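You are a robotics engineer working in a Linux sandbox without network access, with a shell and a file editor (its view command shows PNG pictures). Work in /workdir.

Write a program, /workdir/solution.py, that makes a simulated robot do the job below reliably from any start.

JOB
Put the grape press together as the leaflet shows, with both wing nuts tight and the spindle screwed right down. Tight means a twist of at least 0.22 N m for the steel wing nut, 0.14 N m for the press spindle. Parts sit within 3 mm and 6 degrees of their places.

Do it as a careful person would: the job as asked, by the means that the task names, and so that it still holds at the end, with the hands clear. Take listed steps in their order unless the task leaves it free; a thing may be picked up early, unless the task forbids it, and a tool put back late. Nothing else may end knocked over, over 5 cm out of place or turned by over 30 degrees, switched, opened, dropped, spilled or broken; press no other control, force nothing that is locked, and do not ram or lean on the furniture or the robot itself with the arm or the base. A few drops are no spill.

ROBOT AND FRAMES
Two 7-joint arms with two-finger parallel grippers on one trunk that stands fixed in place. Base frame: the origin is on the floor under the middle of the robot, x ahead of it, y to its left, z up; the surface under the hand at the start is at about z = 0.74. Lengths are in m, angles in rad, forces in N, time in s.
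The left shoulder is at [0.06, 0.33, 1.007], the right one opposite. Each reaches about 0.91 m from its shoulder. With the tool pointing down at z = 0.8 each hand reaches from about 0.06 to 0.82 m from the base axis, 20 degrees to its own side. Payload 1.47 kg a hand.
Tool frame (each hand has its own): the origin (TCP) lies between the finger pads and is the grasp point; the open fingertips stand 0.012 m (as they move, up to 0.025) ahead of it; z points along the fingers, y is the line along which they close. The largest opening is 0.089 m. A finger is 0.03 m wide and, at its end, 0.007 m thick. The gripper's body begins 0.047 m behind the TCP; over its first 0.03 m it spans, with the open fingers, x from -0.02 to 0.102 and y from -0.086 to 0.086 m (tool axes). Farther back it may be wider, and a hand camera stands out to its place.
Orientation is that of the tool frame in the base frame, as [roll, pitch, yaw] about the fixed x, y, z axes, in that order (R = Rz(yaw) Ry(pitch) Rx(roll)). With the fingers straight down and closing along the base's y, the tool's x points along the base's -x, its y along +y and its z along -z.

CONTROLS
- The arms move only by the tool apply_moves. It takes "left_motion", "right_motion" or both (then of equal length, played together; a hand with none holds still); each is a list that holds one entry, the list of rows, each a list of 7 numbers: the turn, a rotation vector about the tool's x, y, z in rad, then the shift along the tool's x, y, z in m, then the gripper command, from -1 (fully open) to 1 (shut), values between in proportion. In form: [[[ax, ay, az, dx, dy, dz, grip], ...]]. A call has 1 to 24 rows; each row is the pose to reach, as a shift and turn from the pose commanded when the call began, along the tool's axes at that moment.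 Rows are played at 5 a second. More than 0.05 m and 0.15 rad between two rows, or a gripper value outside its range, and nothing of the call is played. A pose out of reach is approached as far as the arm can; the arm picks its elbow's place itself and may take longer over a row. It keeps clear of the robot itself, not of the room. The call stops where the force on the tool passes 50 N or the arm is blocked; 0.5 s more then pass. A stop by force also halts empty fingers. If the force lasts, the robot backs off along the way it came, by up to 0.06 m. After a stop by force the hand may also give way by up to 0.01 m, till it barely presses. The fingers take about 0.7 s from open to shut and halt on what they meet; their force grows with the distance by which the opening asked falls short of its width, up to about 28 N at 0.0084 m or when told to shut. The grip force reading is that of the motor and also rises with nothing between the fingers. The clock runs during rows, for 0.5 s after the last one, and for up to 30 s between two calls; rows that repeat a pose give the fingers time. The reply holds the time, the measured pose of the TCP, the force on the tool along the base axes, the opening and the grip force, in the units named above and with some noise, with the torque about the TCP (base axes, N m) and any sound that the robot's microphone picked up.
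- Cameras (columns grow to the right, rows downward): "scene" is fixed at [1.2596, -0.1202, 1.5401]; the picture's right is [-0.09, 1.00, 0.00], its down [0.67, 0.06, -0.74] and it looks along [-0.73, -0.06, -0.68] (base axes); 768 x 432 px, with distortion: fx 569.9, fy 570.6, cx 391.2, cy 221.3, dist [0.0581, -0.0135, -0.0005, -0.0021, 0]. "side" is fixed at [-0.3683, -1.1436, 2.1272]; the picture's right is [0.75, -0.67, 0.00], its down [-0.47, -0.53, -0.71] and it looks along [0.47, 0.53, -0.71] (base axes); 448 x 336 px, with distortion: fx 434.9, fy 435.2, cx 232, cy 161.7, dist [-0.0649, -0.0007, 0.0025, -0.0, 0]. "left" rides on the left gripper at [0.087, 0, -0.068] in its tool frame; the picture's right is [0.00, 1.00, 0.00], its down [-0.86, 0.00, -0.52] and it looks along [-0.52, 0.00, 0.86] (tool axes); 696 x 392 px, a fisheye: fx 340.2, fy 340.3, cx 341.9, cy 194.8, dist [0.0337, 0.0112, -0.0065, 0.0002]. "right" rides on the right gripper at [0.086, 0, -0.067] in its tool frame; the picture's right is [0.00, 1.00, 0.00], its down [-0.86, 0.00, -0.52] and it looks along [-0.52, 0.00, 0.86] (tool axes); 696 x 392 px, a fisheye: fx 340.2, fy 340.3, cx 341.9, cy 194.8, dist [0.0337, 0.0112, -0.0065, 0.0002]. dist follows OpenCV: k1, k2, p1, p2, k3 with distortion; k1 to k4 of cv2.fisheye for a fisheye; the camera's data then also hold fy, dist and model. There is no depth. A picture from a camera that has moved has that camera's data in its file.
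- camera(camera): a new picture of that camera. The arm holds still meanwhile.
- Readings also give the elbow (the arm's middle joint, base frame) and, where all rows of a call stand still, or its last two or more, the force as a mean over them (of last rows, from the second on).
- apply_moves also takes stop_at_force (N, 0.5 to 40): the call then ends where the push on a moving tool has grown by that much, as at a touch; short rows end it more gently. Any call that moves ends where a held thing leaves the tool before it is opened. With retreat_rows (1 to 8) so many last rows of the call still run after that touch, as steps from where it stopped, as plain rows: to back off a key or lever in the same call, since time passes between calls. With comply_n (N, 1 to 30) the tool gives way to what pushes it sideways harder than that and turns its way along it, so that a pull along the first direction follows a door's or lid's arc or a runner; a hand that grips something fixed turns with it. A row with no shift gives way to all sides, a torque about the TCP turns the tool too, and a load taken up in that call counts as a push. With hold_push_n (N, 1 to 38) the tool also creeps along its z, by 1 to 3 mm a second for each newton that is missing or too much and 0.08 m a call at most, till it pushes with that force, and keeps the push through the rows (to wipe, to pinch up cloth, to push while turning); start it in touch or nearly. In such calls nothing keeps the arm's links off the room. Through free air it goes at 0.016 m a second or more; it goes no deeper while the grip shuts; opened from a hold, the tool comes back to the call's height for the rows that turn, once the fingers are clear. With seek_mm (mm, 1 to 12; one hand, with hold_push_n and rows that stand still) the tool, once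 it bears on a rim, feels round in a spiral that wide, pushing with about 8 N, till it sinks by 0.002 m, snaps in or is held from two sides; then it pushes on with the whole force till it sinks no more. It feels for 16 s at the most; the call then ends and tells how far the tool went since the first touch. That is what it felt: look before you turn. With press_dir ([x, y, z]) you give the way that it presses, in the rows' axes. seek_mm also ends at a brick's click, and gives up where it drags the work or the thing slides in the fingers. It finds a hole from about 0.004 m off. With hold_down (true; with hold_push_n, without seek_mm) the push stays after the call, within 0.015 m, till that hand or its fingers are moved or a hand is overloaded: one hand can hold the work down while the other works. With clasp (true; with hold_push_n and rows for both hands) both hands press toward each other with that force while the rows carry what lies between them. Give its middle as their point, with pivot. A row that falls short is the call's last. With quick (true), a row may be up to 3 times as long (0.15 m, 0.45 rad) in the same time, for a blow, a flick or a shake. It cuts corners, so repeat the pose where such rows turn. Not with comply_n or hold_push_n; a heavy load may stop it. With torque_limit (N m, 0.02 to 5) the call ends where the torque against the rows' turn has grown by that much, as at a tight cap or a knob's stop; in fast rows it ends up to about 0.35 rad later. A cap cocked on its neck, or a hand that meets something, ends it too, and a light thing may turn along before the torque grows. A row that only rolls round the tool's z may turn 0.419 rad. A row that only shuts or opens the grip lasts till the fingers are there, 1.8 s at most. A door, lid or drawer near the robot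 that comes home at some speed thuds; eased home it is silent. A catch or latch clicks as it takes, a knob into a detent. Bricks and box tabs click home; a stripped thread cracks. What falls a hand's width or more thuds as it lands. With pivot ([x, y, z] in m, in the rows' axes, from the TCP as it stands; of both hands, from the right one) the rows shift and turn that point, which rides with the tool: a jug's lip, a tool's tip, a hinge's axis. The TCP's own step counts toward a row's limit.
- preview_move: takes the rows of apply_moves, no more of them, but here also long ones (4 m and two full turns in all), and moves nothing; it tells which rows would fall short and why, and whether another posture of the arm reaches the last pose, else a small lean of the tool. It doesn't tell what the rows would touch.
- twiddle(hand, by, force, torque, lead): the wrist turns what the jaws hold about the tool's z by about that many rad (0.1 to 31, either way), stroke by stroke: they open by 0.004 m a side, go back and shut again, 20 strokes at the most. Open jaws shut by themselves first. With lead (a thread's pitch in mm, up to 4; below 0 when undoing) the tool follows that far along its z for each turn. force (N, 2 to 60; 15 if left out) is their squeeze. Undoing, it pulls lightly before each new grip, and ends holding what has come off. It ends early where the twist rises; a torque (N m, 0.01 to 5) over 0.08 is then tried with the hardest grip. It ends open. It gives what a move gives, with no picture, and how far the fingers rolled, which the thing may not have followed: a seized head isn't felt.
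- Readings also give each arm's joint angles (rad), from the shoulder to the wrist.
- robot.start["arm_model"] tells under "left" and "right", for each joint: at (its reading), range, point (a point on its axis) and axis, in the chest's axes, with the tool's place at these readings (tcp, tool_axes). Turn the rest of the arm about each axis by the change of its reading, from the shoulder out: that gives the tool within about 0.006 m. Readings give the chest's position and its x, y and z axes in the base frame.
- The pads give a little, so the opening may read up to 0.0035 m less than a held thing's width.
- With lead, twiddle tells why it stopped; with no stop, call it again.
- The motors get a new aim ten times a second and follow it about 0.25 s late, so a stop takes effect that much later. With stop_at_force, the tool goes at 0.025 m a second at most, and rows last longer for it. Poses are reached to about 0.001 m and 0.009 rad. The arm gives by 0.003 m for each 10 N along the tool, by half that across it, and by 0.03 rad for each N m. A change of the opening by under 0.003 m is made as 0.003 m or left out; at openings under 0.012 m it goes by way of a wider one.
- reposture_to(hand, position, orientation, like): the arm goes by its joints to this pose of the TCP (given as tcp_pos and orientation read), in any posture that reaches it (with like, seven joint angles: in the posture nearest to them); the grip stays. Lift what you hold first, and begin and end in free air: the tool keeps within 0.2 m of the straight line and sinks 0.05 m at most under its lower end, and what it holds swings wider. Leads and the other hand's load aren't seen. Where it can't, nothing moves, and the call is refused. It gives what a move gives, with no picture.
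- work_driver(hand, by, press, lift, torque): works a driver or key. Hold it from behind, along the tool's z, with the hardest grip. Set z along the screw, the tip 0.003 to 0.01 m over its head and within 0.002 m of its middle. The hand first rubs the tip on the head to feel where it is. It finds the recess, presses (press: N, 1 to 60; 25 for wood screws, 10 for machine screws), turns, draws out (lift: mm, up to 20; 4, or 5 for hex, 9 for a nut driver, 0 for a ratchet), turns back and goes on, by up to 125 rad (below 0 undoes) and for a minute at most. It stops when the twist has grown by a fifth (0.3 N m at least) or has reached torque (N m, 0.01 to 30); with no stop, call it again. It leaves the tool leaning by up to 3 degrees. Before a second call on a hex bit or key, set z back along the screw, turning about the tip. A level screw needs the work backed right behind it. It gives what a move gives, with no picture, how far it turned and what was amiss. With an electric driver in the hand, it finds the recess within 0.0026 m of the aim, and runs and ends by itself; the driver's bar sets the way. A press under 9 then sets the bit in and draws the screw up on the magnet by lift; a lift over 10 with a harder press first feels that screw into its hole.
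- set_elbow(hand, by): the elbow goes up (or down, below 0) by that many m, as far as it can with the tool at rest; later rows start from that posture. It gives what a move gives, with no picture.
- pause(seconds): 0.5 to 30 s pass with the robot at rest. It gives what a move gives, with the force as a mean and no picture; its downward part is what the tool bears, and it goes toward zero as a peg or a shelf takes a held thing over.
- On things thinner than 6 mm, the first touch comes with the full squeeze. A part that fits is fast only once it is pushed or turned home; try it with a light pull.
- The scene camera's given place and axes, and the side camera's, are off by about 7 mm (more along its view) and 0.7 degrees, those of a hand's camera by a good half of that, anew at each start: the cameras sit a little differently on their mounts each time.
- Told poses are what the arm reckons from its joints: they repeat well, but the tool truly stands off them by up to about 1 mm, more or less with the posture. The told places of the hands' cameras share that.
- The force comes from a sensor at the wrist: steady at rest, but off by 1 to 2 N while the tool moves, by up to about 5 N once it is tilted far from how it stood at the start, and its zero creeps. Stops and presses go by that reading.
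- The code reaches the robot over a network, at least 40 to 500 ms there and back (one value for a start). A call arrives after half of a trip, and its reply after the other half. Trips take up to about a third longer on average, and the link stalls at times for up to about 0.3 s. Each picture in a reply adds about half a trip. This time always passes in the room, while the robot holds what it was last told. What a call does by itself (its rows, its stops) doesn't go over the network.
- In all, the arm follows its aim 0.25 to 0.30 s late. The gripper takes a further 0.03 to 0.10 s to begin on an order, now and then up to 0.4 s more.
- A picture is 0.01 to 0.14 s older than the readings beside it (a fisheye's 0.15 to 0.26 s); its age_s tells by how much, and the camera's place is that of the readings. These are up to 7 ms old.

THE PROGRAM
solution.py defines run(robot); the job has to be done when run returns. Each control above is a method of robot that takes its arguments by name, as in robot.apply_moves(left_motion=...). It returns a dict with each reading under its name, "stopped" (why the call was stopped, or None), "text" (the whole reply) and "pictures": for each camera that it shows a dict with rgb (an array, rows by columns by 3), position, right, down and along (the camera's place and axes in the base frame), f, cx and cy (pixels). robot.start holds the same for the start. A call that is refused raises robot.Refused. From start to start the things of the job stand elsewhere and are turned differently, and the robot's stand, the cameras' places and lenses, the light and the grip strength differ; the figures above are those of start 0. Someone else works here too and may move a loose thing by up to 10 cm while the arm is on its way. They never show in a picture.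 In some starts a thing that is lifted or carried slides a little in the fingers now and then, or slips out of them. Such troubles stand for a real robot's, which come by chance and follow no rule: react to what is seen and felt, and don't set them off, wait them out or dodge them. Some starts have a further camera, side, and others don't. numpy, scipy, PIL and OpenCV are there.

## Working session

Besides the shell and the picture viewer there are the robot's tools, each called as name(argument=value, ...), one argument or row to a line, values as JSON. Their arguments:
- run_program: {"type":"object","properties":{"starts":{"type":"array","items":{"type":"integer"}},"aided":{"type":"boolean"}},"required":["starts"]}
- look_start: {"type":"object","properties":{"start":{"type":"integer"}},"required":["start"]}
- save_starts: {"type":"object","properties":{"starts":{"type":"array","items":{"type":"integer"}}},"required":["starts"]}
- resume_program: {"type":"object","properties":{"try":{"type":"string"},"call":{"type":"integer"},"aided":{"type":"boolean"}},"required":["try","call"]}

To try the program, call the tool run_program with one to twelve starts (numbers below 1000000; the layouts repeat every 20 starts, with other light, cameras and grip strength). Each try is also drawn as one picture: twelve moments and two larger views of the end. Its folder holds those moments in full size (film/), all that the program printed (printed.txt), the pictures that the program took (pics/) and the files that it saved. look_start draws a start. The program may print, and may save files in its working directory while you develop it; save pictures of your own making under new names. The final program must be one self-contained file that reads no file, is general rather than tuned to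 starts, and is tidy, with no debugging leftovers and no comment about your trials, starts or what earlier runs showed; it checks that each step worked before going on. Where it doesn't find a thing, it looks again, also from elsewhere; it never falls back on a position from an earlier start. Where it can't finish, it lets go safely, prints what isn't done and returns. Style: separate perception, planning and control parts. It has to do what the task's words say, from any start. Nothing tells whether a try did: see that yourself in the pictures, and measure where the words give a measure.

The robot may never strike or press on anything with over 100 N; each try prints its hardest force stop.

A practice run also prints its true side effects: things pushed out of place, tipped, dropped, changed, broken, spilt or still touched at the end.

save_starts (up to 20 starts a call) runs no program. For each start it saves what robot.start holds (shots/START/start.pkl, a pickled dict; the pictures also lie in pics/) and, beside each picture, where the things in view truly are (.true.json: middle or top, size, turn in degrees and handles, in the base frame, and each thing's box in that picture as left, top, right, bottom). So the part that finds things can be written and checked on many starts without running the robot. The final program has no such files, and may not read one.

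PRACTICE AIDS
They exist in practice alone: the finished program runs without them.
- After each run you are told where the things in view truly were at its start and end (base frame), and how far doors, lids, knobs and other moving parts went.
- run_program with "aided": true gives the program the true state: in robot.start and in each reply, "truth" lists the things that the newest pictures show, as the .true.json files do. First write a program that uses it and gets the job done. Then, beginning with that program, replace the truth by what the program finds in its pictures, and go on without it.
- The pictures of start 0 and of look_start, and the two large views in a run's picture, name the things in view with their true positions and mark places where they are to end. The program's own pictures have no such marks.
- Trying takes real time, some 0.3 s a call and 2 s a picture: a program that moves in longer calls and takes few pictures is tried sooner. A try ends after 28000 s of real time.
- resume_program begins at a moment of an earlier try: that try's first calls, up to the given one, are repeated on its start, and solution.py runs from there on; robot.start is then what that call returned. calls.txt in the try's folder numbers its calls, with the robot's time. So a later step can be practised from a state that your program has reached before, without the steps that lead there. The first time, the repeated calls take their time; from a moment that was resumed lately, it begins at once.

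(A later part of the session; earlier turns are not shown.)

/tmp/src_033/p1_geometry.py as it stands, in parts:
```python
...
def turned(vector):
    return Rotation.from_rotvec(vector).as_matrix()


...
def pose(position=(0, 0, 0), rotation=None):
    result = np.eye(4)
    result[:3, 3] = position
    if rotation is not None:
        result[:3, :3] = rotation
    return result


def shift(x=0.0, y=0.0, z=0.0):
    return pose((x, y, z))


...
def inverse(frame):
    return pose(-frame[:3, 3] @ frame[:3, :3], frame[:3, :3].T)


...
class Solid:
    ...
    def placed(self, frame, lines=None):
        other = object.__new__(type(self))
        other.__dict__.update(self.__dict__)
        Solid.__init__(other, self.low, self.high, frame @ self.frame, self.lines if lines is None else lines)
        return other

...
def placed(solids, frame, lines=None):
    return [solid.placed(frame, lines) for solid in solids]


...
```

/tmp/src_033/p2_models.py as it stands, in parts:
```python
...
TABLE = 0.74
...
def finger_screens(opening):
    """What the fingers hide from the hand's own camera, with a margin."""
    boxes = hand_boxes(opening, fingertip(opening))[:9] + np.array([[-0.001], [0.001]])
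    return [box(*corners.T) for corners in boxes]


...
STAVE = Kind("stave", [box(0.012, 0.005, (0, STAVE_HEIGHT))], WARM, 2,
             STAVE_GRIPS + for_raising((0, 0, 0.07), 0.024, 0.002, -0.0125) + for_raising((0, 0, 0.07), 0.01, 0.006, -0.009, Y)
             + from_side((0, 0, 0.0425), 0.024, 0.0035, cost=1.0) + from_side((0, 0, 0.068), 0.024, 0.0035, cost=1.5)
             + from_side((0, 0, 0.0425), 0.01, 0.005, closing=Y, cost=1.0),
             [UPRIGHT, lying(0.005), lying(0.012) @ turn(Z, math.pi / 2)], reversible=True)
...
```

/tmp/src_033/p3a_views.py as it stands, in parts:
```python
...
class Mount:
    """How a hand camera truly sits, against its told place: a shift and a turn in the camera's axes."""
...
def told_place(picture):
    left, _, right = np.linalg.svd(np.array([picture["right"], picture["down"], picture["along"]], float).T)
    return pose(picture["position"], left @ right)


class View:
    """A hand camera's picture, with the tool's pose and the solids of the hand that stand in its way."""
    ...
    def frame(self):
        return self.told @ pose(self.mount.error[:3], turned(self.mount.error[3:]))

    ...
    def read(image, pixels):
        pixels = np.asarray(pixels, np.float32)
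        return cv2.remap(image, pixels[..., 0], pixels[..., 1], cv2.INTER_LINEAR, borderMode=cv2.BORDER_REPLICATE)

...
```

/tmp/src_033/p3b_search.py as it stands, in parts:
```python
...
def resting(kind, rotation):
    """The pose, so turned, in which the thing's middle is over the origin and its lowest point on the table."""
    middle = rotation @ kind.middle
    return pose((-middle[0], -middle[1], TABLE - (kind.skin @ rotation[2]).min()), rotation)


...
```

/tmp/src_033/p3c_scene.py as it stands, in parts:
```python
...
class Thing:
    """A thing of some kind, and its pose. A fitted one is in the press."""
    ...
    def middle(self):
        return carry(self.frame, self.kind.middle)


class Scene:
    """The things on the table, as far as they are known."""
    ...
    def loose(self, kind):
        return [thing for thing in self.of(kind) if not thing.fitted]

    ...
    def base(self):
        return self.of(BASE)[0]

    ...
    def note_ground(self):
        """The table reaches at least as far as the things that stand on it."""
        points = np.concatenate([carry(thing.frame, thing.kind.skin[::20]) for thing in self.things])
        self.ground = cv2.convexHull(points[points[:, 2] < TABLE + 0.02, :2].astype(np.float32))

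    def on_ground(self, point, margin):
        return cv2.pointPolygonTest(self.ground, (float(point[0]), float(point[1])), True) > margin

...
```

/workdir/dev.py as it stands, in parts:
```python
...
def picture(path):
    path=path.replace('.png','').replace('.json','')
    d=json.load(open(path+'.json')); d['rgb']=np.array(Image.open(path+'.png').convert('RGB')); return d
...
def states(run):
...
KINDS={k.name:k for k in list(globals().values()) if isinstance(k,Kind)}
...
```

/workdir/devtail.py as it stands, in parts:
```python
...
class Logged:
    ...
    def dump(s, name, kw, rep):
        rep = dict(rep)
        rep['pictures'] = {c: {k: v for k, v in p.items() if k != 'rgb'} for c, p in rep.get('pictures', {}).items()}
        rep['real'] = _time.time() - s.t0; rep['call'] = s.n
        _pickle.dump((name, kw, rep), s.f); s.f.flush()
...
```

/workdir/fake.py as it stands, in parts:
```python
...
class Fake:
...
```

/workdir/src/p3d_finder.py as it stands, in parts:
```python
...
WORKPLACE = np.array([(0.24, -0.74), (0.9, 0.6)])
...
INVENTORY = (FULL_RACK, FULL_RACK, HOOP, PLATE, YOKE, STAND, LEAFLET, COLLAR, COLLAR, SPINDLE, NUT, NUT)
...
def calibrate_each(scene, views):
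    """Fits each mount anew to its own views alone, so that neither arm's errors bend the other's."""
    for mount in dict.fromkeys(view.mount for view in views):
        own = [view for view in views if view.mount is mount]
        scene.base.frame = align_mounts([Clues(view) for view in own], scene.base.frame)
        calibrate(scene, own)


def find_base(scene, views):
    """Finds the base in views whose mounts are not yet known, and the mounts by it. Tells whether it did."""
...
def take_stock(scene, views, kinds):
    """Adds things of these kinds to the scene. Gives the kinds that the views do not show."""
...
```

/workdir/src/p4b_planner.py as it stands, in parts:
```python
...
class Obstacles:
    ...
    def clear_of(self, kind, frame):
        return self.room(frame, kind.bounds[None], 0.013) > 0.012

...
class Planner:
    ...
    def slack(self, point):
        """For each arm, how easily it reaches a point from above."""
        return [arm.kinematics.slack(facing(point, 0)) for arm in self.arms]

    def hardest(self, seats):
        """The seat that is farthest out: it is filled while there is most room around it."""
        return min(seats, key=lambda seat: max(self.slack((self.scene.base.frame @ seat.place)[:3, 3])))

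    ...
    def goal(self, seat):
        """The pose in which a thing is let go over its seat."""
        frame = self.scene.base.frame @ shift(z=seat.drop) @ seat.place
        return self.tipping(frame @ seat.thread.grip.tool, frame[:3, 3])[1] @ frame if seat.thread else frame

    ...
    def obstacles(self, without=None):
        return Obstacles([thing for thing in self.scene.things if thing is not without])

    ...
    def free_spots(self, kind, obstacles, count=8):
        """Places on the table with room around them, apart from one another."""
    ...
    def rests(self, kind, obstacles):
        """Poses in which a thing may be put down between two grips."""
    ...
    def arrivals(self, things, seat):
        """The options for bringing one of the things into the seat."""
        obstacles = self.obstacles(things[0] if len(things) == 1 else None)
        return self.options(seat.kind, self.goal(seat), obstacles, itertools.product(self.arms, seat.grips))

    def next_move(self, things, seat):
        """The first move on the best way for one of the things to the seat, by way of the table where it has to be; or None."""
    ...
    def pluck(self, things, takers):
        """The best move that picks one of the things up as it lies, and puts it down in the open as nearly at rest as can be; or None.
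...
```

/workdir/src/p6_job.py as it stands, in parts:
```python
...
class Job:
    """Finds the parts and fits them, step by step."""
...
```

View /tmp/b.png

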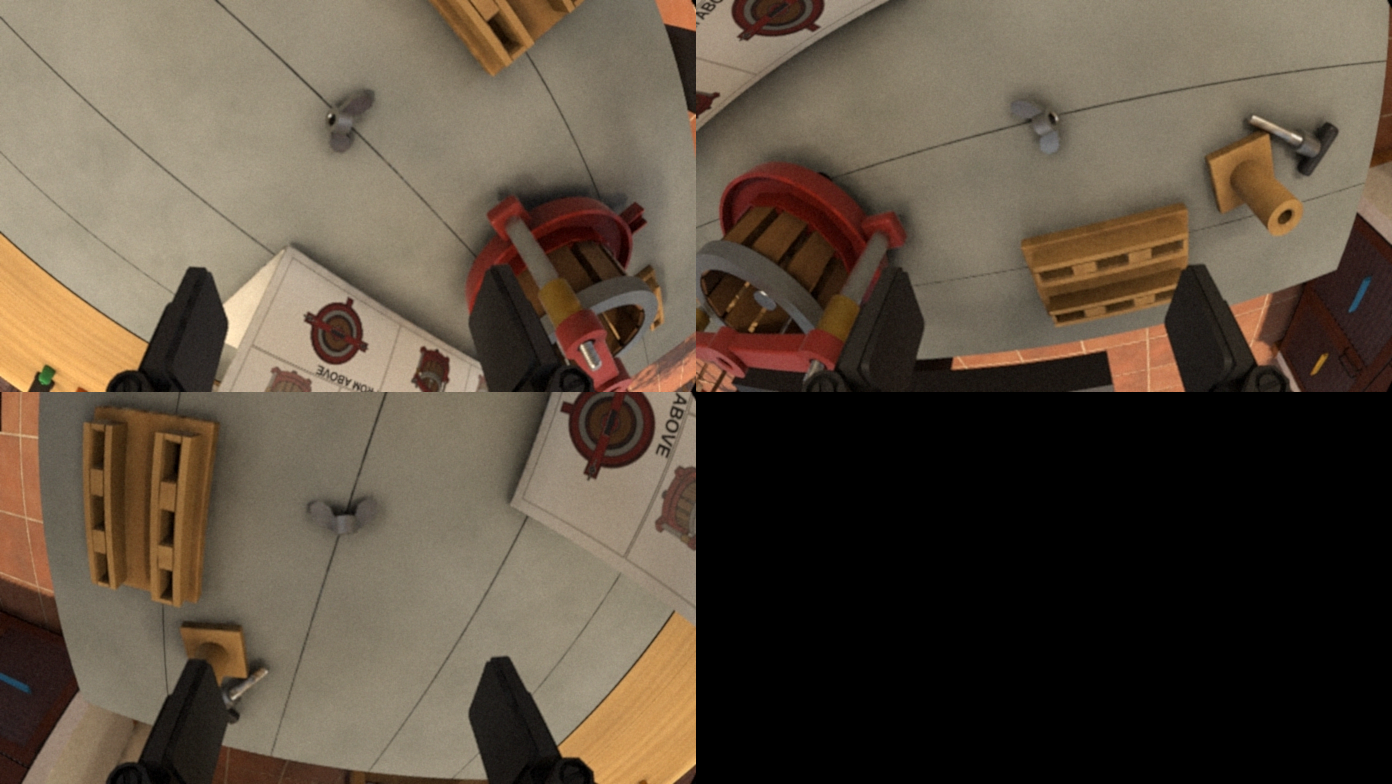

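View /tmp/a.png

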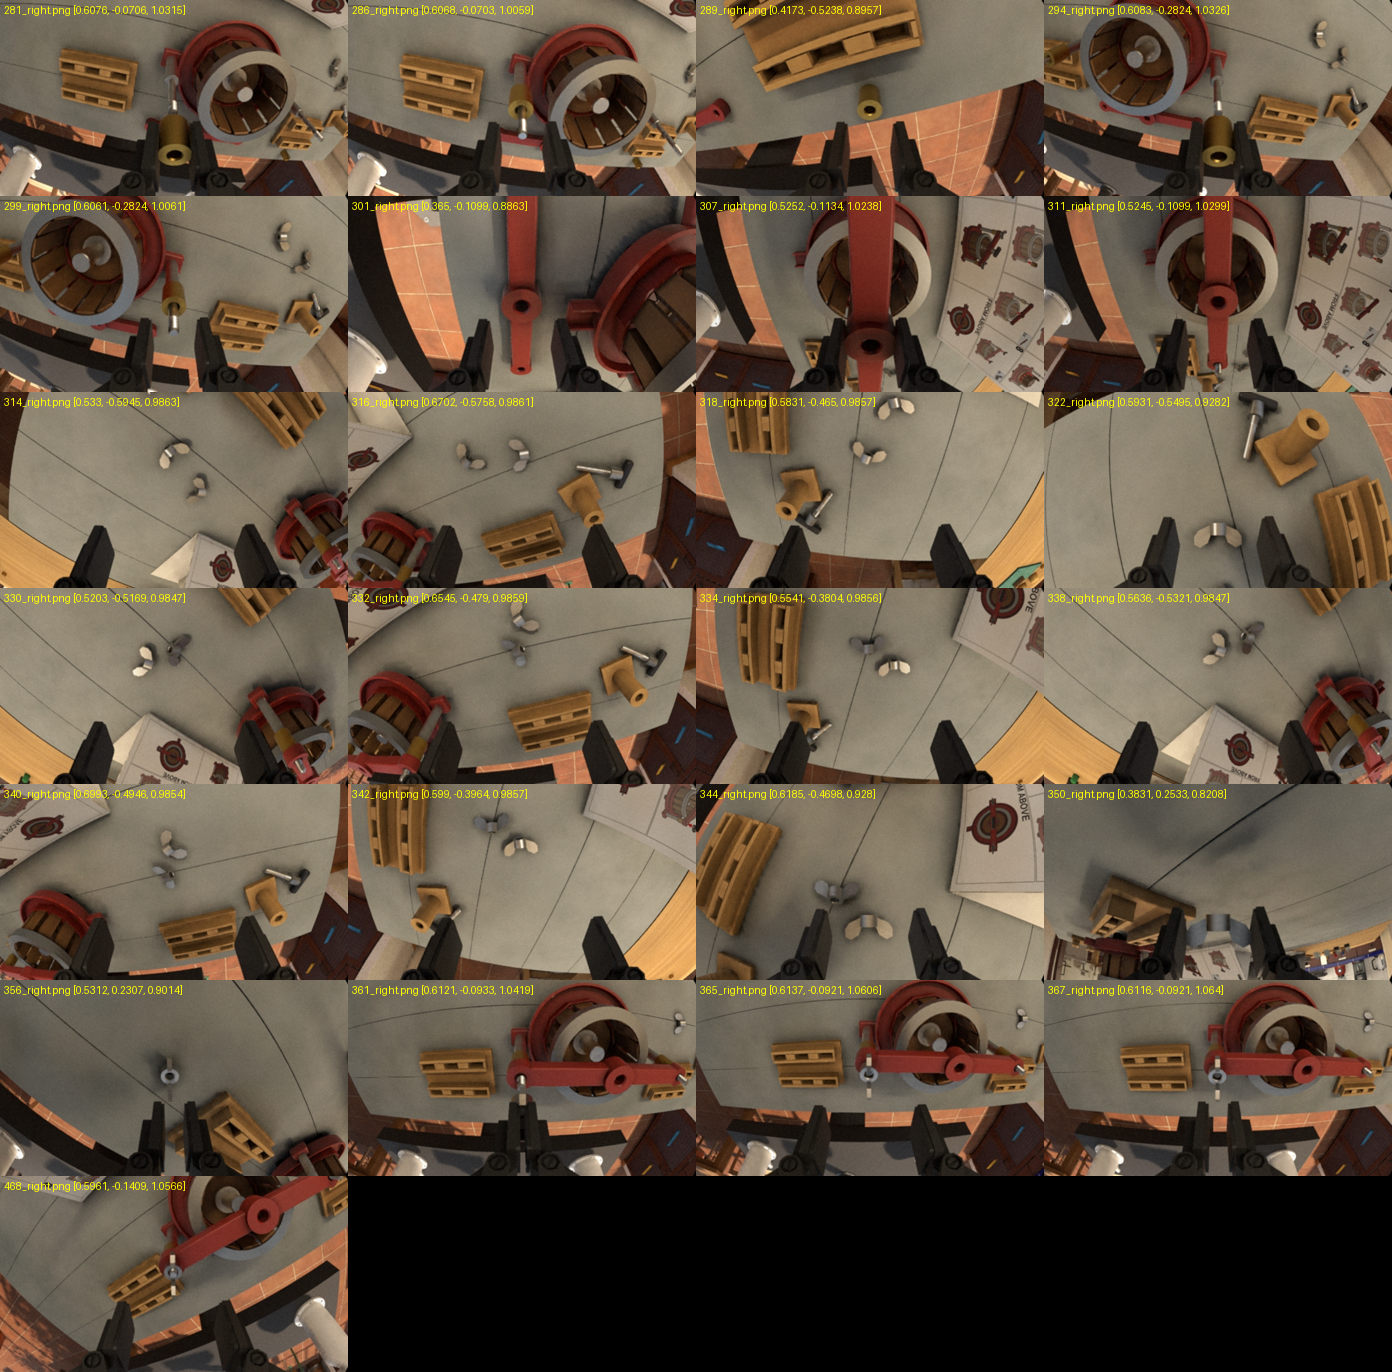

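```bash
cd /workdir && cat fake.py | head -50; cat src/p3a_views.py | head -60; ls runs/*/states.pkl | tr '\n' ' '; ls shots; cat devtail.py | head -70
```

```text
"""a kinematic stand-in for the robot, to catch slips in the code"""
import pickle, numpy as np, copy
from scipy.spatial.transform import Rotation
class Fake:
    class Refused(Exception): pass
    def __init__(s, n=0, widths=None):
        s.start = pickle.load(open(f'/workdir/shots/{n}/start.pkl','rb')); s.st = {k: v for k, v in s.start.items()}; s.st['stopped'] = None; s.start['stopped'] = None; s.w = {}
    def rep(s): r = dict(s.st); r['pictures'] = {}; return r
    def apply_moves(s, **kw):
        for h in ('left', 'right'):
            if h + '_motion' in kw:
                rows = np.array(kw[h + '_motion'][0]); assert len(rows) <= 24
                R = Rotation.from_rotvec(np.r_[np.zeros((1, 3)), rows[:, :3]])
                assert np.linalg.norm(np.diff(np.r_[np.zeros((1, 3)), rows[:, 3:6]], axis=0), axis=1).max() <= 0.05
                assert (R[:-1].inv() * R[1:]).magnitude().max() <= 0.42
                R0 = Rotation.from_euler('xyz', s.st[h + '_orientation'])
                s.st[h + '_tcp_pos'] = (s.st[h + '_tcp_pos'] + R0.apply(rows[-1, 3:6])).tolist(); s.st[h + '_orientation'] = (R0 * R[-1]).as_euler('xyz').tolist()
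                w = (1 - rows[-1, 6]) / 2 * 0.0888
                if w > 0.001: s.w[h] = w
                s.st[h + '_width'] = w if w > 0.001 else s.w[h] - 0.01; s.st['time'] += 0.2 * len(rows) + 0.5
        return s.rep()
    def reposture_to(s, hand, position, orientation, like): s.st[hand + '_tcp_pos'] = position; s.st[hand + '_orientation'] = orientation; return s.rep()
    def camera(s, camera):
        p = dict(s.start['pictures'][camera]); p['rgb'] = p['rgb'] * 0 + 100; R = Rotation.from_euler('xyz', s.st[camera + '_orientation'])
        p['position'] = s.st[camera + '_tcp_pos'] + R.apply([0.087, 0, -0.068])
        for k, v in (('right', (0, 1, 0)), ('down', (-.856, 0, -.5165)), ('along', (-.5165, 0, .856))): p[k] = R.apply(v)
        return {'pictures': {camera: p}}
    def __getattr__(s, n): return lambda **kw: s.rep()
if __name__ == '__main__':
    import os, sys; sys.path.insert(0, '/workdir'); import solution; os.chdir('/tmp'); solution.run(Fake(int(sys.argv[1]) if len(sys.argv) > 1 else 0))


# ======================================================================================================================
# Perception: pictures, and the fitting of models to their edges
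# ======================================================================================================================

class Mount:
    """How a hand camera truly sits, against its told place: a shift and a turn in the camera's axes."""

    def __init__(self):
        self.error = np.zeros(6)
        self.doubt = np.array([0.005, 0.005, 0.008, 0.008, 0.008, 0.008])


def told_place(picture):
    left, _, right = np.linalg.svd(np.array([picture["right"], picture["down"], picture["along"]], float).T)
    return pose(picture["position"], left @ right)


class View:
    """A hand camera's picture, with the tool's pose and the solids of the hand that stand in its way."""

    def __init__(self, picture, mount, tool, screens):
        self.mount, self.tool, self.screens = mount, tool, screens
        self.told = told_place(picture)
        self.focal = np.array([picture["f"], picture["fy"]], float)
        self.middle = np.array([picture["cx"], picture["cy"]], float)
        self.lens = np.r_[1.0, picture["dist"]][::-1]
        self.tone = cv2.GaussianBlur(np.log(np.asarray(picture["rgb"], np.float32) + 12), (0, 0), 0.6)
        self.size = np.array(self.tone.shape[1::-1])

    @property
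    def frame(self):
        return self.told @ pose(self.mount.error[:3], turned(self.mount.error[3:]))

    @property
    def eye(self):
        return self.frame[:3, 3]

    def project(self, points):
        local = carry(inverse(self.frame), points)
        radius = np.hypot(local[..., 0], local[..., 1]) + 1e-12
        angle = np.minimum(np.arctan2(radius, local[..., 2]), 1.4)
        return local[..., :2] * (angle * np.polyval(self.lens, angle ** 2) / radius)[..., None] * self.focal + self.middle

    def inside(self, pixels, margin=4):
        return (np.all((pixels > margin) & (pixels < self.size - 1 - margin), -1)
                & (np.linalg.norm(pixels - self.middle, axis=-1) < 375))

    @staticmethod
    def read(image, pixels):
        pixels = np.asarray(pixels, np.float32)
        return cv2.remap(image, pixels[..., 0], pixels[..., 1], cv2.INTER_LINEAR, borderMode=cv2.BORDER_REPLICATE)

    def find_edges(self, pixels, normals, reach):
        """Along each normal, the offset in pixels of the likeliest edge within reach, and its contrast."""
        steps = np.arange(-reach - 1.5, reach + 1.6, 0.5)
        tangents = normals[:, ::-1] * (1, -1)
        line = pixels[:, None] + steps[None, :, None] * normals[:, None]
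        profile = sum(self.read(self.tone, line + side * tangents[:, None]) for side in (-1.2, 0, 1.2)) / 3
runs/009_start0/states.pkl runs/010_start0/states.pkl runs/011_start0/states.pkl runs/012_start0/states.pkl runs/013_start0/states.pkl runs/013_start20/states.pkl runs/014_start0/states.pkl runs/015_start0/states.pkl runs/016_start0/states.pkl runs/017_start0/states.pkl runs/018_start0/states.pkl runs/019_start0/states.pkl runs/020_start0/states.pkl runs/021_start0/states.pkl runs/022_start0/states.pkl runs/022_start1/states.pkl runs/022_start10/states.pkl runs/022_start11/states.pkl runs/022_start2/states.pkl runs/022_start3/states.pkl runs/022_start4/states.pkl runs/022_start5/states.pkl runs/022_start6/states.pkl runs/022_start7/states.pkl runs/022_start8/states.pkl runs/022_start9/states.pkl runs/023_start0/states.pkl runs/023_start1/states.pkl runs/023_start2/states.pkl runs/023_start3/states.pkl runs/024_start0/states.pkl runs/024_start1/states.pkl runs/024_start2/states.pkl runs/024_start3/states.pkl runs/025_start12/states.pkl runs/025_start13/states.pkl runs/025_start14/states.pkl runs/025_start15/states.pkl runs/026_start16/states.pkl runs/026_start17/states.pkl runs/026_start18/states.pkl runs/026_start19/states.pkl runs/027_start0/states.pkl runs/027_start16/states.pkl runs/027_start17/states.pkl runs/027_start2/states.pkl runs/028_start100/states.pkl runs/028_start101/states.pkl runs/028_start102/states.pkl runs/028_start103/states.pkl runs/028_start104/states.pkl runs/028_start105/states.pkl runs/028_start106/states.pkl runs/028_start107/states.pkl runs/029_start121/states.pkl runs/029_start127/states.pkl runs/029_start128/states.pkl runs/029_start129/states.pkl runs/029_start130/states.pkl runs/029_start131/states.pkl runs/029_start136/states.pkl runs/029_start137/states.pkl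 runs/030_start21/states.pkl runs/030_start22/states.pkl runs/030_start29/states.pkl runs/030_start33/states.pkl runs/030_start34/states.pkl runs/030_start35/states.pkl runs/031_start43/states.pkl runs/031_start45/states.pkl runs/031_start48/states.pkl runs/031_start52/states.pkl runs/031_start56/states.pkl runs/031_start58/states.pkl runs/032_start43/states.pkl runs/032_start45/states.pkl runs/032_start48/states.pkl runs/032_start52/states.pkl runs/032_start56/states.pkl runs/032_start58/states.pkl runs/033_start43/states.pkl runs/033_start45/states.pkl runs/033_start48/states.pkl runs/033_start52/states.pkl runs/033_start56/states.pkl runs/033_start58/states.pkl runs/038_start218/states.pkl runs/038_start219/states.pkl runs/038_start222/states.pkl runs/038_start226/states.pkl runs/038_start232/states.pkl runs/038_start237/states.pkl 0
1
10
11
12
13
14
15
16
17
18
19
2
3
4
5
6
7
8
9


# ---- dev only ----
import pickle as _pickle, time as _time, base64 as _b64, zlib as _zlib
np.set_printoptions(precision=3, suppress=True, linewidth=160)
STATE = None
_log = open('notes.txt', 'w')
def note(*w): print(*w, file=_log); _log.flush()
class Logged:
    def __init__(s, robot):
        s.r = robot; s.Refused = robot.Refused; s.start = dict(robot.start); s.f = open('log.pkl', 'wb'); s.n = 0; s.t0 = _time.time()
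        if STATE:
            s.n = STATE['call']
            for k, v in STATE['start'].items(): s.start.setdefault(k, v)
        s.dump('start', {}, s.start)
    def dump(s, name, kw, rep):
        rep = dict(rep)
        rep['pictures'] = {c: {k: v for k, v in p.items() if k != 'rgb'} for c, p in rep.get('pictures', {}).items()}
        rep['real'] = _time.time() - s.t0; rep['call'] = s.n
        _pickle.dump((name, kw, rep), s.f); s.f.flush()
    def __getattr__(s, name):
        def call(**kw):
            s.n += 1
            try: rep = getattr(s.r, name)(**kw)
            except s.Refused as e:
                s.dump(name, kw, {'refused': str(e)}); note('REFUSED', name, e); raise
            s.dump(name, kw, rep)
            odd = {k: v for k, v in rep.items() if k not in s.start and not any(w in k for w in ('joints allow', 'mean force', 'stops so far', 'taken', 'truth', 'every row', 'stopped in'))}
            if odd or rep.get('stopped'): note('  [%d] %s %s %s' % (s.n, name, (rep.get('stopped') or '')[:70], odd or ''))
            return rep
        return call
_KINDS = {k.name: k for k in list(globals().values()) if isinstance(k, Kind)}
_states = open('states.pkl', 'wb')
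def _plain(x):
    if isinstance(x, np.ndarray): return ('nd', x.tolist())
    if isinstance(x, (list, tuple)): return [_plain(v) for v in x]
    if isinstance(x, dict): return {k: _plain(v) for k, v in x.items()}
    return x.item() if isinstance(x, np.generic) else x
def _unplain(x):
    if isinstance(x, tuple): return np.array(x[1])
    if isinstance(x, list): return [_unplain(v) for v in x]
    if isinstance(x, dict): return {k: _unplain(v) for k, v in x.items()}
    return x
def snapshot(job):
    h = job.hands; r = h.arms[0].robot; T = h.scene.things
    _pickle.dump(_plain(dict(call=r.n, start={k: v for k, v in r.start.items() if k != 'pictures' and k != 'truth'}, ground=h.scene.ground,
        things=[(t.kind.name, t.frame, t.fitted) for t in T], close=[t.seen_close for t in T], busy=h.arm.side, failures=h.planner.spent,
        seats=[[T.index(s.thing) if s.thing in T else -1, s.tight, s.done, s.height, s.started] for st in job.steps for s in st],
        arms=[dict(error=a.mount.error, pairs=a.pairs, bias=a.bias, asked=a.asked_opening, aim=a.aim) for a in h.arms])), _states); _states.flush()
def restore(job):
    h = job.hands; S = _unplain(STATE); h.scene.things = []; h.scene.ground = S['ground'].astype(np.float32); h.planner.spent = S['failures']
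    for (n, f, done), c in zip(S['things'], S['close']): t = Thing(_KINDS[n], f); t.fitted = done; t.seen_close = c; h.scene.things.append(t)
    for s, (i, s.tight, s.done, s.height, s.started) in zip([s for st in job.steps for s in st], S['seats']): s.thing = h.scene.things[i] if i >= 0 else None
    for a, d in zip(h.arms, S['arms']):
        a.mount.error, a.pairs, a.bias, a.asked_opening, a.aim = d['error'], d['pairs'], d['bias'], d['asked'], d['aim']; a.tool = pose(a.bias) @ a.reading
        if a.side == S['busy']: h.arm = a
    for a in h.arms:
        if np.linalg.norm((a.aim - a.tool)[:3, 3]) > 0.004: print('DIVERGED', a.side, (a.aim - a.tool)[:3, 3]); a.aim = a.tool
import atexit as _atexit, resource as _res
_finish = Job.finish
def _finish_noted(self):
    _finish(self); u = _res.getrusage(_res.RUSAGE_SELF); note('END cpu %.0f s, rss %.0f MB' % (u.ru_utime + u.ru_stime, u.ru_maxrss / 1024))
Job.finish = _finish_noted
_arm_note = Arm.note
def _noted(self, reply): _arm_note(self, reply); self.reply = reply
Arm.note = _noted
```

```bash
cd /workdir && cat > replay.py <<'E'
"""rebuilds a final run's survey from its pictures"""
exec(open('/workdir/dev.py').read())
def views_of(run,M,nums,opening=0.0888):
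    out=[]
    for p in sorted(glob.glob(f'runs/{run}/pics/*.png'),key=lambda s:int(os.path.basename(s).split('_')[0])):
        k,side=os.path.basename(p)[:-4].split('_')
        if side in M and nums(int(k)):
            d=picture(p); ax=np.array([[0,1,0],[-0.856,0,-0.517],[-0.517,0,0.856]]).T
            tool=told_place(d)@inverse(pose([0.0865,0,-0.0675],Rotation.from_matrix(ax).as_matrix()))
            v=View(d,M[side],tool,placed(finger_screens(opening),tool)); v.k=int(k); out.append(v)
    return out
if __name__=='__main__':
    run=sys.argv[1]; M={'left':Mount(),'right':Mount()}
    ks=sorted({int(os.path.basename(p).split('_')[0]) for p in glob.glob(f'runs/{run}/pics/*.png')}-{0})[:24]
    V=views_of(run,M,lambda k:k in ks); sc=Scene(); print(len(V))
    print(find_base(sc,V[:18])); print(take_stock(sc,V[:18],INVENTORY)); calibrate_each(sc,V)
    pickle.dump(([(t.kind.name,t.frame) for t in sc.things],sc.ground,{h:M[h].error for h in M}),open(f'v/re_{run}.pkl','wb'))
E
(python3 replay.py 039_start242 > /tmp/r242.txt 2>&1 &  python3 replay.py 039_start243 > /tmp/r243.txt 2>&1; wait); cat /tmp/r242.txt /tmp/r243.txt
```

```text
24
True
  stock rack of staves 0.54 [ 0.4989 -0.47    0.74  ] 1.63 [0. 0. 1.]
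  stock rack of staves 0.53 [0.5188 0.0184 0.74  ] 1.57 [0. 0. 1.]
  stock hoop 0.66 [0.6928 0.0507 0.74  ] 0.00 [-0. -0.  1.]
  stock plate 0.59 [0.5325 0.209  0.74  ] 0.17 [-0.  0.  1.]
  stock yoke 0.65 [ 0.4563 -0.2359  0.74  ] 1.63 [0. 0. 1.]
  stock stand 0.55 [ 0.6507 -0.5526  0.74  ] 0.55 [ 0. -0.  1.]
  stock leaflet 0.26 [ 0.7917 -0.3328  0.74  ] 0.07 [-0.  0.  1.]
  stock collar 0.68 [ 0.5505 -0.6115  0.74  ] 0.13 [-0. -0.  1.]
  stock collar 0.66 [ 0.6006 -0.353   0.74  ] 0.13 [-0.  0.  1.]
  stock spindle 0.46 [ 0.5846 -0.5112  0.745 ] 0.51 [0.3662 0.9218 0.1274]
  stock wing nut 0.51 [ 0.6354 -0.4371  0.749 ] -2.79 [-0.  1. -0.]
  stock wing nut 0.48 [ 0.7043 -0.3708  0.749 ] -3.10 [ 0.  1. -0.]
[]
24
True
  stock rack of staves 0.53 [0.4465 0.0333 0.74  ] 1.57 [-0.  0.  1.]
  stock rack of staves 0.49 [ 0.4237 -0.4851  0.74  ] 1.60 [-0.  0.  1.]
  stock hoop 0.68 [0.6594 0.1387 0.74  ] 0.17 [-0. -0.  1.]
  stock plate 0.66 [0.4999 0.2199 0.74  ] 0.17 [-0.  0.  1.]
  stock yoke 0.63 [ 0.3663 -0.1963  0.74  ] 1.59 [0. 0. 1.]
  stock stand 0.52 [ 0.4928 -0.6156  0.74  ] 0.23 [ 0. -0.  1.]
  stock leaflet 0.29 [ 0.6799 -0.1941  0.74  ] 0.06 [-0.  0.  1.]
  stock collar 0.61 [ 0.6262 -0.3934  0.74  ] 0.13 [-0.  0.  1.]
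  stock collar 0.60 [ 0.334  -0.5018  0.74  ] -0.00 [ 0. -0.  1.]
  stock spindle 0.47 [ 0.5452 -0.618   0.7558] -0.51 [ 0.1047  0.9921 -0.0694]
  stock wing nut 0.42 [ 0.5927 -0.5576  0.749 ] 2.92 [-0.  1. -0.]
  stock wing nut 0.40 [ 0.6157 -0.4626  0.749 ] 0.42 [ 0.  1. -0.]
[]
```

```bash
cd /workdir && cat > t80.py <<'E'
"""planner dead ends: thing put at a random place in the open; does the plan get it to its seat?"""
exec(open('/workdir/dev.py').read())
import fake
RUNS={}
for f in sorted(glob.glob('runs/02[3-9]*/states.pkl')+glob.glob('runs/03*/states.pkl')):
    r=os.path.dirname(f); n=int(r.split('start')[1])
    try:
        s=states(r)[0]
        if len(s['things'])==24 and not any(d for _,_,d in s['things']): RUNS[n%20]=r
    except Exception: pass
def job_at(n,step):
    S=states(RUNS[n])[0]; rob=fake.Fake(n)
    for k in ('arm_model','chest position','chest axes'): rob.start[k]=S['start'][k]
    job=Job(rob); sc=job.scene
    sc.things=[Thing(KINDS[k],f) for k,f,_ in S['things']]; sc.note_ground()
    for t in sc.things:
        if hasattr(t,'home'): t.home=t.frame
    for st in job.steps[:step]:
        for seat in st:
            t=sc.loose(seat.kind)[0]; t.frame=sc.base.frame@seat.place; t.fitted=True; seat.thing=t; seat.done=True
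    return job
def plan(job,thing,seat,limit=6):
    P=job.planner; log=[]; P.spent.clear()
    for i in range(limit):
        m=P.next_move([thing],seat)
        if m and m.final: return True,log+[m.arm.side[0]+'F']
        tag='R'
        if not m:
            takers=[a for a,_ in P.arrivals([thing],seat)]; m=P.pluck([thing],takers); tag='P'
        if not m: return False,log+['none']
        P.spent.append(m.goal@m.grip.tool); thing.frame=m.goal; log.append('%s%s(%.2f,%.2f)'%(m.arm.side[0],tag,*thing.middle[:2]))
    return False,log
if __name__=='__main__':
    steps=[int(x) for x in sys.argv[1].split(',')]; lay=range(int(sys.argv[2]),20,2); N=int(sys.argv[3])
    for step in steps:
      bad=tot=pl=0; t0=time.time()
      for n in lay:
        if n not in RUNS: print('no',n); continue
        job=job_at(n,step); sc=job.scene; P=job.planner; seat=P.hardest(job.steps[step]); kind=seat.kind
        rng=np.random.default_rng(n*10+step)
        for t in sc.loose(kind)[1:]:
            if kind is STAVE: pass
        thing=sc.loose(kind)[0]; obs=P.obstacles(thing); frames=[]
        for x,y in P.free_spots(kind,obs)[:2]: frames.append(shift(x,y)@resting(kind,turned(Z*rng.uniform(0,6.3))@kind.rests[rng.integers(len(kind.rests))][:3,:3]))
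        k=0
        while len(frames)<N+2 and k<3000:
            k+=1; p=rng.uniform(*WORKPLACE); f=shift(*p)@resting(kind,turned(Z*rng.uniform(0,6.3))@kind.rests[rng.integers(len(kind.rests))][:3,:3])
            if sc.on_ground(p,0) and obs.clear_of(kind,f) and max(P.slack(np.r_[p,TABLE+.03]))>0.0: frames.append(f)
        for f in frames:
            if not obs.clear_of(kind,f): continue
            thing.frame=f; p=thing.middle; ok,log=plan(job,thing,seat,4); tot+=1; bad+=not ok; pl+=any('P' in l for l in log)
            if not ok or any('P' in l for l in log): print('  ','ok ' if ok else 'BAD',kind.name,'layout',n,p[:2].round(2),'up %.1f'%f[2,2],*log,flush=True)
      print(kind.name,'bad',bad,'plucked',pl,'of',tot,'%.0f s'%(time.time()-t0),flush=True)
E
(timeout 500 python3 t80.py 5,3,0 0 3 > /tmp/t0.txt 2>&1 & timeout 500 python3 t80.py 5,3,0 1 3 > /tmp/t1.txt 2>&1; wait); cat /tmp/t0.txt /tmp/t1.txt
```

```text
no 0
no 2
no 4
no 6
no 8
no 10
no 12
no 14
no 16
no 18
Traceback (most recent call last):
  File "/workdir/t80.py", line 53, in <module>
    print(kind.name,'bad',bad,'plucked',pl,'of',tot,'%.0f s'%(time.time()-t0),flush=True)
          ^^^^
NameError: name 'kind' is not defined. Did you mean: 'Kind'?
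no 1
no 3
no 5
no 7
no 9
no 11
no 13
no 15
no 17
no 19
Traceback (most recent call last):
  File "/workdir/t80.py", line 53, in <module>
    print(kind.name,'bad',bad,'plucked',pl,'of',tot,'%.0f s'%(time.time()-t0),flush=True)
          ^^^^
NameError: name 'kind' is not defined. Did you mean: 'Kind'?
```

```bash
cd /workdir && sed -i "s/len(s\['things'\])==24/len(s['things'])==25/" t80.py && export OMP_NUM_THREADS=1 OPENBLAS_NUM_THREADS=1 && (timeout 420 python3 t80.py 5,3,0 0 3 > /tmp/t0.txt 2>&1 & timeout 420 python3 t80.py 5,3,0 1 3 > /tmp/t1.txt 2>&1; wait); cat /tmp/t0.txt /tmp/t1.txt
```

```text
   BAD yoke layout 2 [0.55 0.23] up 1.0 lP(0.55,0.23) lP(0.55,0.23) lP(0.55,0.23) rP(0.55,0.23)
   BAD yoke layout 2 [0.71 0.09] up 1.0 lP(0.55,0.23) lP(0.55,0.23) rP(0.55,0.23) lP(0.55,0.23)
   ok  yoke layout 6 [0.57 0.11] up 1.0 lP(0.59,0.33) lF
   ok  yoke layout 12 [0.4 0. ] up 1.0 lP(0.61,0.33) lF
   ok  yoke layout 18 [ 0.78 -0.26] up 1.0 rP(0.45,-0.09) lF
yoke bad 2 plucked 5 of 47 24 s
hoop bad 0 plucked 0 of 50 12 s
   ok  plate layout 0 [0.57 0.25] up -0.5 lP(0.57,0.25) lF
   ok  plate layout 0 [0.57 0.27] up -0.5 rP(0.57,0.25) lF
   ok  plate layout 0 [ 0.72 -0.04] up -0.5 rP(0.57,0.25) lF
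   ok  plate layout 2 [0.56 0.2 ] up -0.5 lP(0.55,0.23) rF
   ok  plate layout 4 [0.47 0.17] up -0.5 lP(0.55,0.27) lF
   ok  plate layout 4 [0.68 0.27] up -0.5 lP(0.55,0.27) rF
   ok  plate layout 4 [ 0.71 -0.05] up -0.5 rP(0.47,0.17) rF
   ok  plate layout 6 [0.6  0.33] up -0.5 rP(0.47,-0.19) rF
   ok  plate layout 8 [0.42 0.28] up -0.5 lP(0.55,0.27) lF
   ok  plate layout 8 [0.46 0.32] up -0.5 lP(0.55,0.27) lF
   ok  plate layout 10 [0.57 0.25] up -0.5 lP(0.67,0.29) lF
   ok  plate layout 10 [0.65 0.28] up -0.5 rP(0.67,0.29) lF
   ok  plate layout 10 [0.67 0.28] up -0.5 lP(0.67,0.29) lF
   ok  plate layout 14 [0.55 0.23] up -0.5 lP(0.55,0.23) rF
   ok  plate layout 14 [0.61 0.15] up -0.5 lP(0.55,0.23) rF
   ok  plate layout 14 [ 0.66 -0.01] up -0.5 rP(0.55,0.23) lF
   ok  plate layout 14 [0.61 0.1 ] up -0.5 lP(0.55,0.23) rF
   ok  plate layout 14 [0.54 0.19] up -0.5 lP(0.55,0.23) rF
   ok  plate layout 16 [ 0.81 -0.43] up -0.5 rP(0.55,0.29) lP(0.55,0.29) lF
   ok  plate layout 16 [0.57 0.23] up -0.5 lP(0.55,0.29) rF
   ok  plate layout 16 [ 0.77 -0.4 ] up -0.5 rP(0.55,0.29) lF
   ok  plate layout 18 [0.57 0.43] up -0.5 lP(0.57,0.43) lF
   ok  plate layout 18 [0.63 0.51] up -0.5 lP(0.57,0.43) lF
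   ok  plate layout 18 [0.75 0.38] up -0.5 lP(0.57,0.43) lF
   ok  plate layout 18 [0.77 0.4 ] up -0.5 lP(0.57,0.43) lP(0.57,0.43) lF
plate bad 0 plucked 25 of 50 171 s
   ok  yoke layout 11 [0.69 0.15] up 1.0 lP(0.69,0.15) lP(0.69,0.15) rP(0.45,-0.29) rF
   ok  yoke layout 11 [0.59 0.23] up 1.0 lP(0.69,0.15) lP(0.69,0.15) rP(0.45,-0.29) rF
   ok  yoke layout 11 [0.6  0.21] up 1.0 lP(0.69,0.15) lP(0.69,0.15) rP(0.45,-0.29) rF
   ok  yoke layout 11 [0.65 0.18] up 1.0 lP(0.69,0.15) lP(0.69,0.15) rP(0.45,-0.29) rF
   ok  yoke layout 11 [0.55 0.25] up 1.0 lP(0.69,0.15) lP(0.69,0.15) lP(0.45,-0.29) rF
   BAD yoke layout 15 [0.69 0.35] up 1.0 lP(0.69,0.35) lP(0.69,0.35) lP(0.69,0.35) lP(0.69,0.35)
   BAD yoke layout 15 [0.77 0.41] up 1.0 lP(0.69,0.35) lP(0.69,0.35) lP(0.69,0.35) lP(0.69,0.35)
   BAD yoke layout 15 [0.71 0.35] up 1.0 lP(0.69,0.35) lP(0.69,0.35) lP(0.69,0.35) lP(0.69,0.35)
   BAD yoke layout 15 [0.64 0.31] up 1.0 lP(0.69,0.35) lP(0.69,0.35) lP(0.69,0.35) lP(0.69,0.35)
   ok  yoke layout 19 [0.62 0.12] up 1.0 lP(0.59,0.37) lF
   ok  yoke layout 19 [0.78 0.35] up 1.0 lP(0.59,0.37) lF
yoke bad 4 plucked 11 of 47 46 s
hoop bad 0 plucked 0 of 49 10 s
   ok  plate layout 1 [0.68 0.29] up -0.5 lP(0.69,0.35) lF
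   ok  plate layout 3 [0.49 0.23] up -0.5 lP(0.49,0.23) rF
   ok  plate layout 3 [0.5  0.25] up -0.5 lP(0.49,0.23) rF
   ok  plate layout 5 [0.83 0.25] up -0.5 lP(0.83,0.25) lP(0.83,0.25) lF
   ok  plate layout 7 [ 0.71 -0.19] up -0.5 rP(0.71,-0.19) lF
   ok  plate layout 7 [0.71 0.4 ] up -0.5 lP(0.59,0.45) lF
   ok  plate layout 7 [0.62 0.46] up -0.5 lP(0.59,0.45) lF
   ok  plate layout 9 [0.41 0.33] up -0.5 lP(0.51,0.39) lF
   ok  plate layout 9 [0.53 0.38] up -0.5 lP(0.51,0.39) lF
   ok  plate layout 9 [ 0.69 -0.34] up -0.5 rP(0.41,0.33) lF
   ok  plate layout 11 [0.59 0.23] up -0.5 lP(0.59,0.23) rF
   ok  plate layout 11 [0.67 0.17] up -0.5 lP(0.59,0.23) rF
   ok  plate layout 11 [ 0.75 -0.53] up -0.5 rP(0.59,0.23) lF
   ok  plate layout 11 [0.56 0.21] up -0.5 lP(0.59,0.23) rF
   ok  plate layout 13 [ 0.72 -0.35] up -0.5 rP(0.67,-0.21) rF
   ok  plate layout 13 [0.74 0.27] up -0.5 lP(0.55,0.41) lF
   ok  plate layout 13 [0.59 0.36] up -0.5 lP(0.55,0.41) lF
   ok  plate layout 15 [0.69 0.35] up -0.5 lP(0.69,0.35) lF
   ok  plate layout 15 [0.77 0.41] up -0.5 lP(0.69,0.35) lF
   ok  plate layout 15 [ 0.69 -0.41] up -0.5 rP(0.89,-0.29) rP(0.71,-0.39) rF
   ok  plate layout 15 [0.69 0.32] up -0.5 lP(0.69,0.35) lF
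   ok  plate layout 15 [0.74 0.33] up -0.5 lP(0.69,0.35) lF
   ok  plate layout 17 [0.55 0.37] up -0.5 lP(0.55,0.37) lF
   ok  plate layout 17 [0.45 0.39] up -0.5 rP(0.45,0.39) lF
   ok  plate layout 17 [0.43 0.33] up -0.5 lP(0.55,0.37) lF
   ok  plate layout 17 [0.41 0.29] up -0.5 lP(0.55,0.37) lF
   ok  plate layout 19 [0.75 0.38] up -0.5 lP(0.59,0.39) lF
   ok  plate layout 19 [0.67 0.38] up -0.5 lP(0.59,0.39) lF
   ok  plate layout 19 [ 0.42 -0.28] up -0.5 rP(0.59,0.39) lF
plate bad 0 plucked 29 of 50 193 s
```

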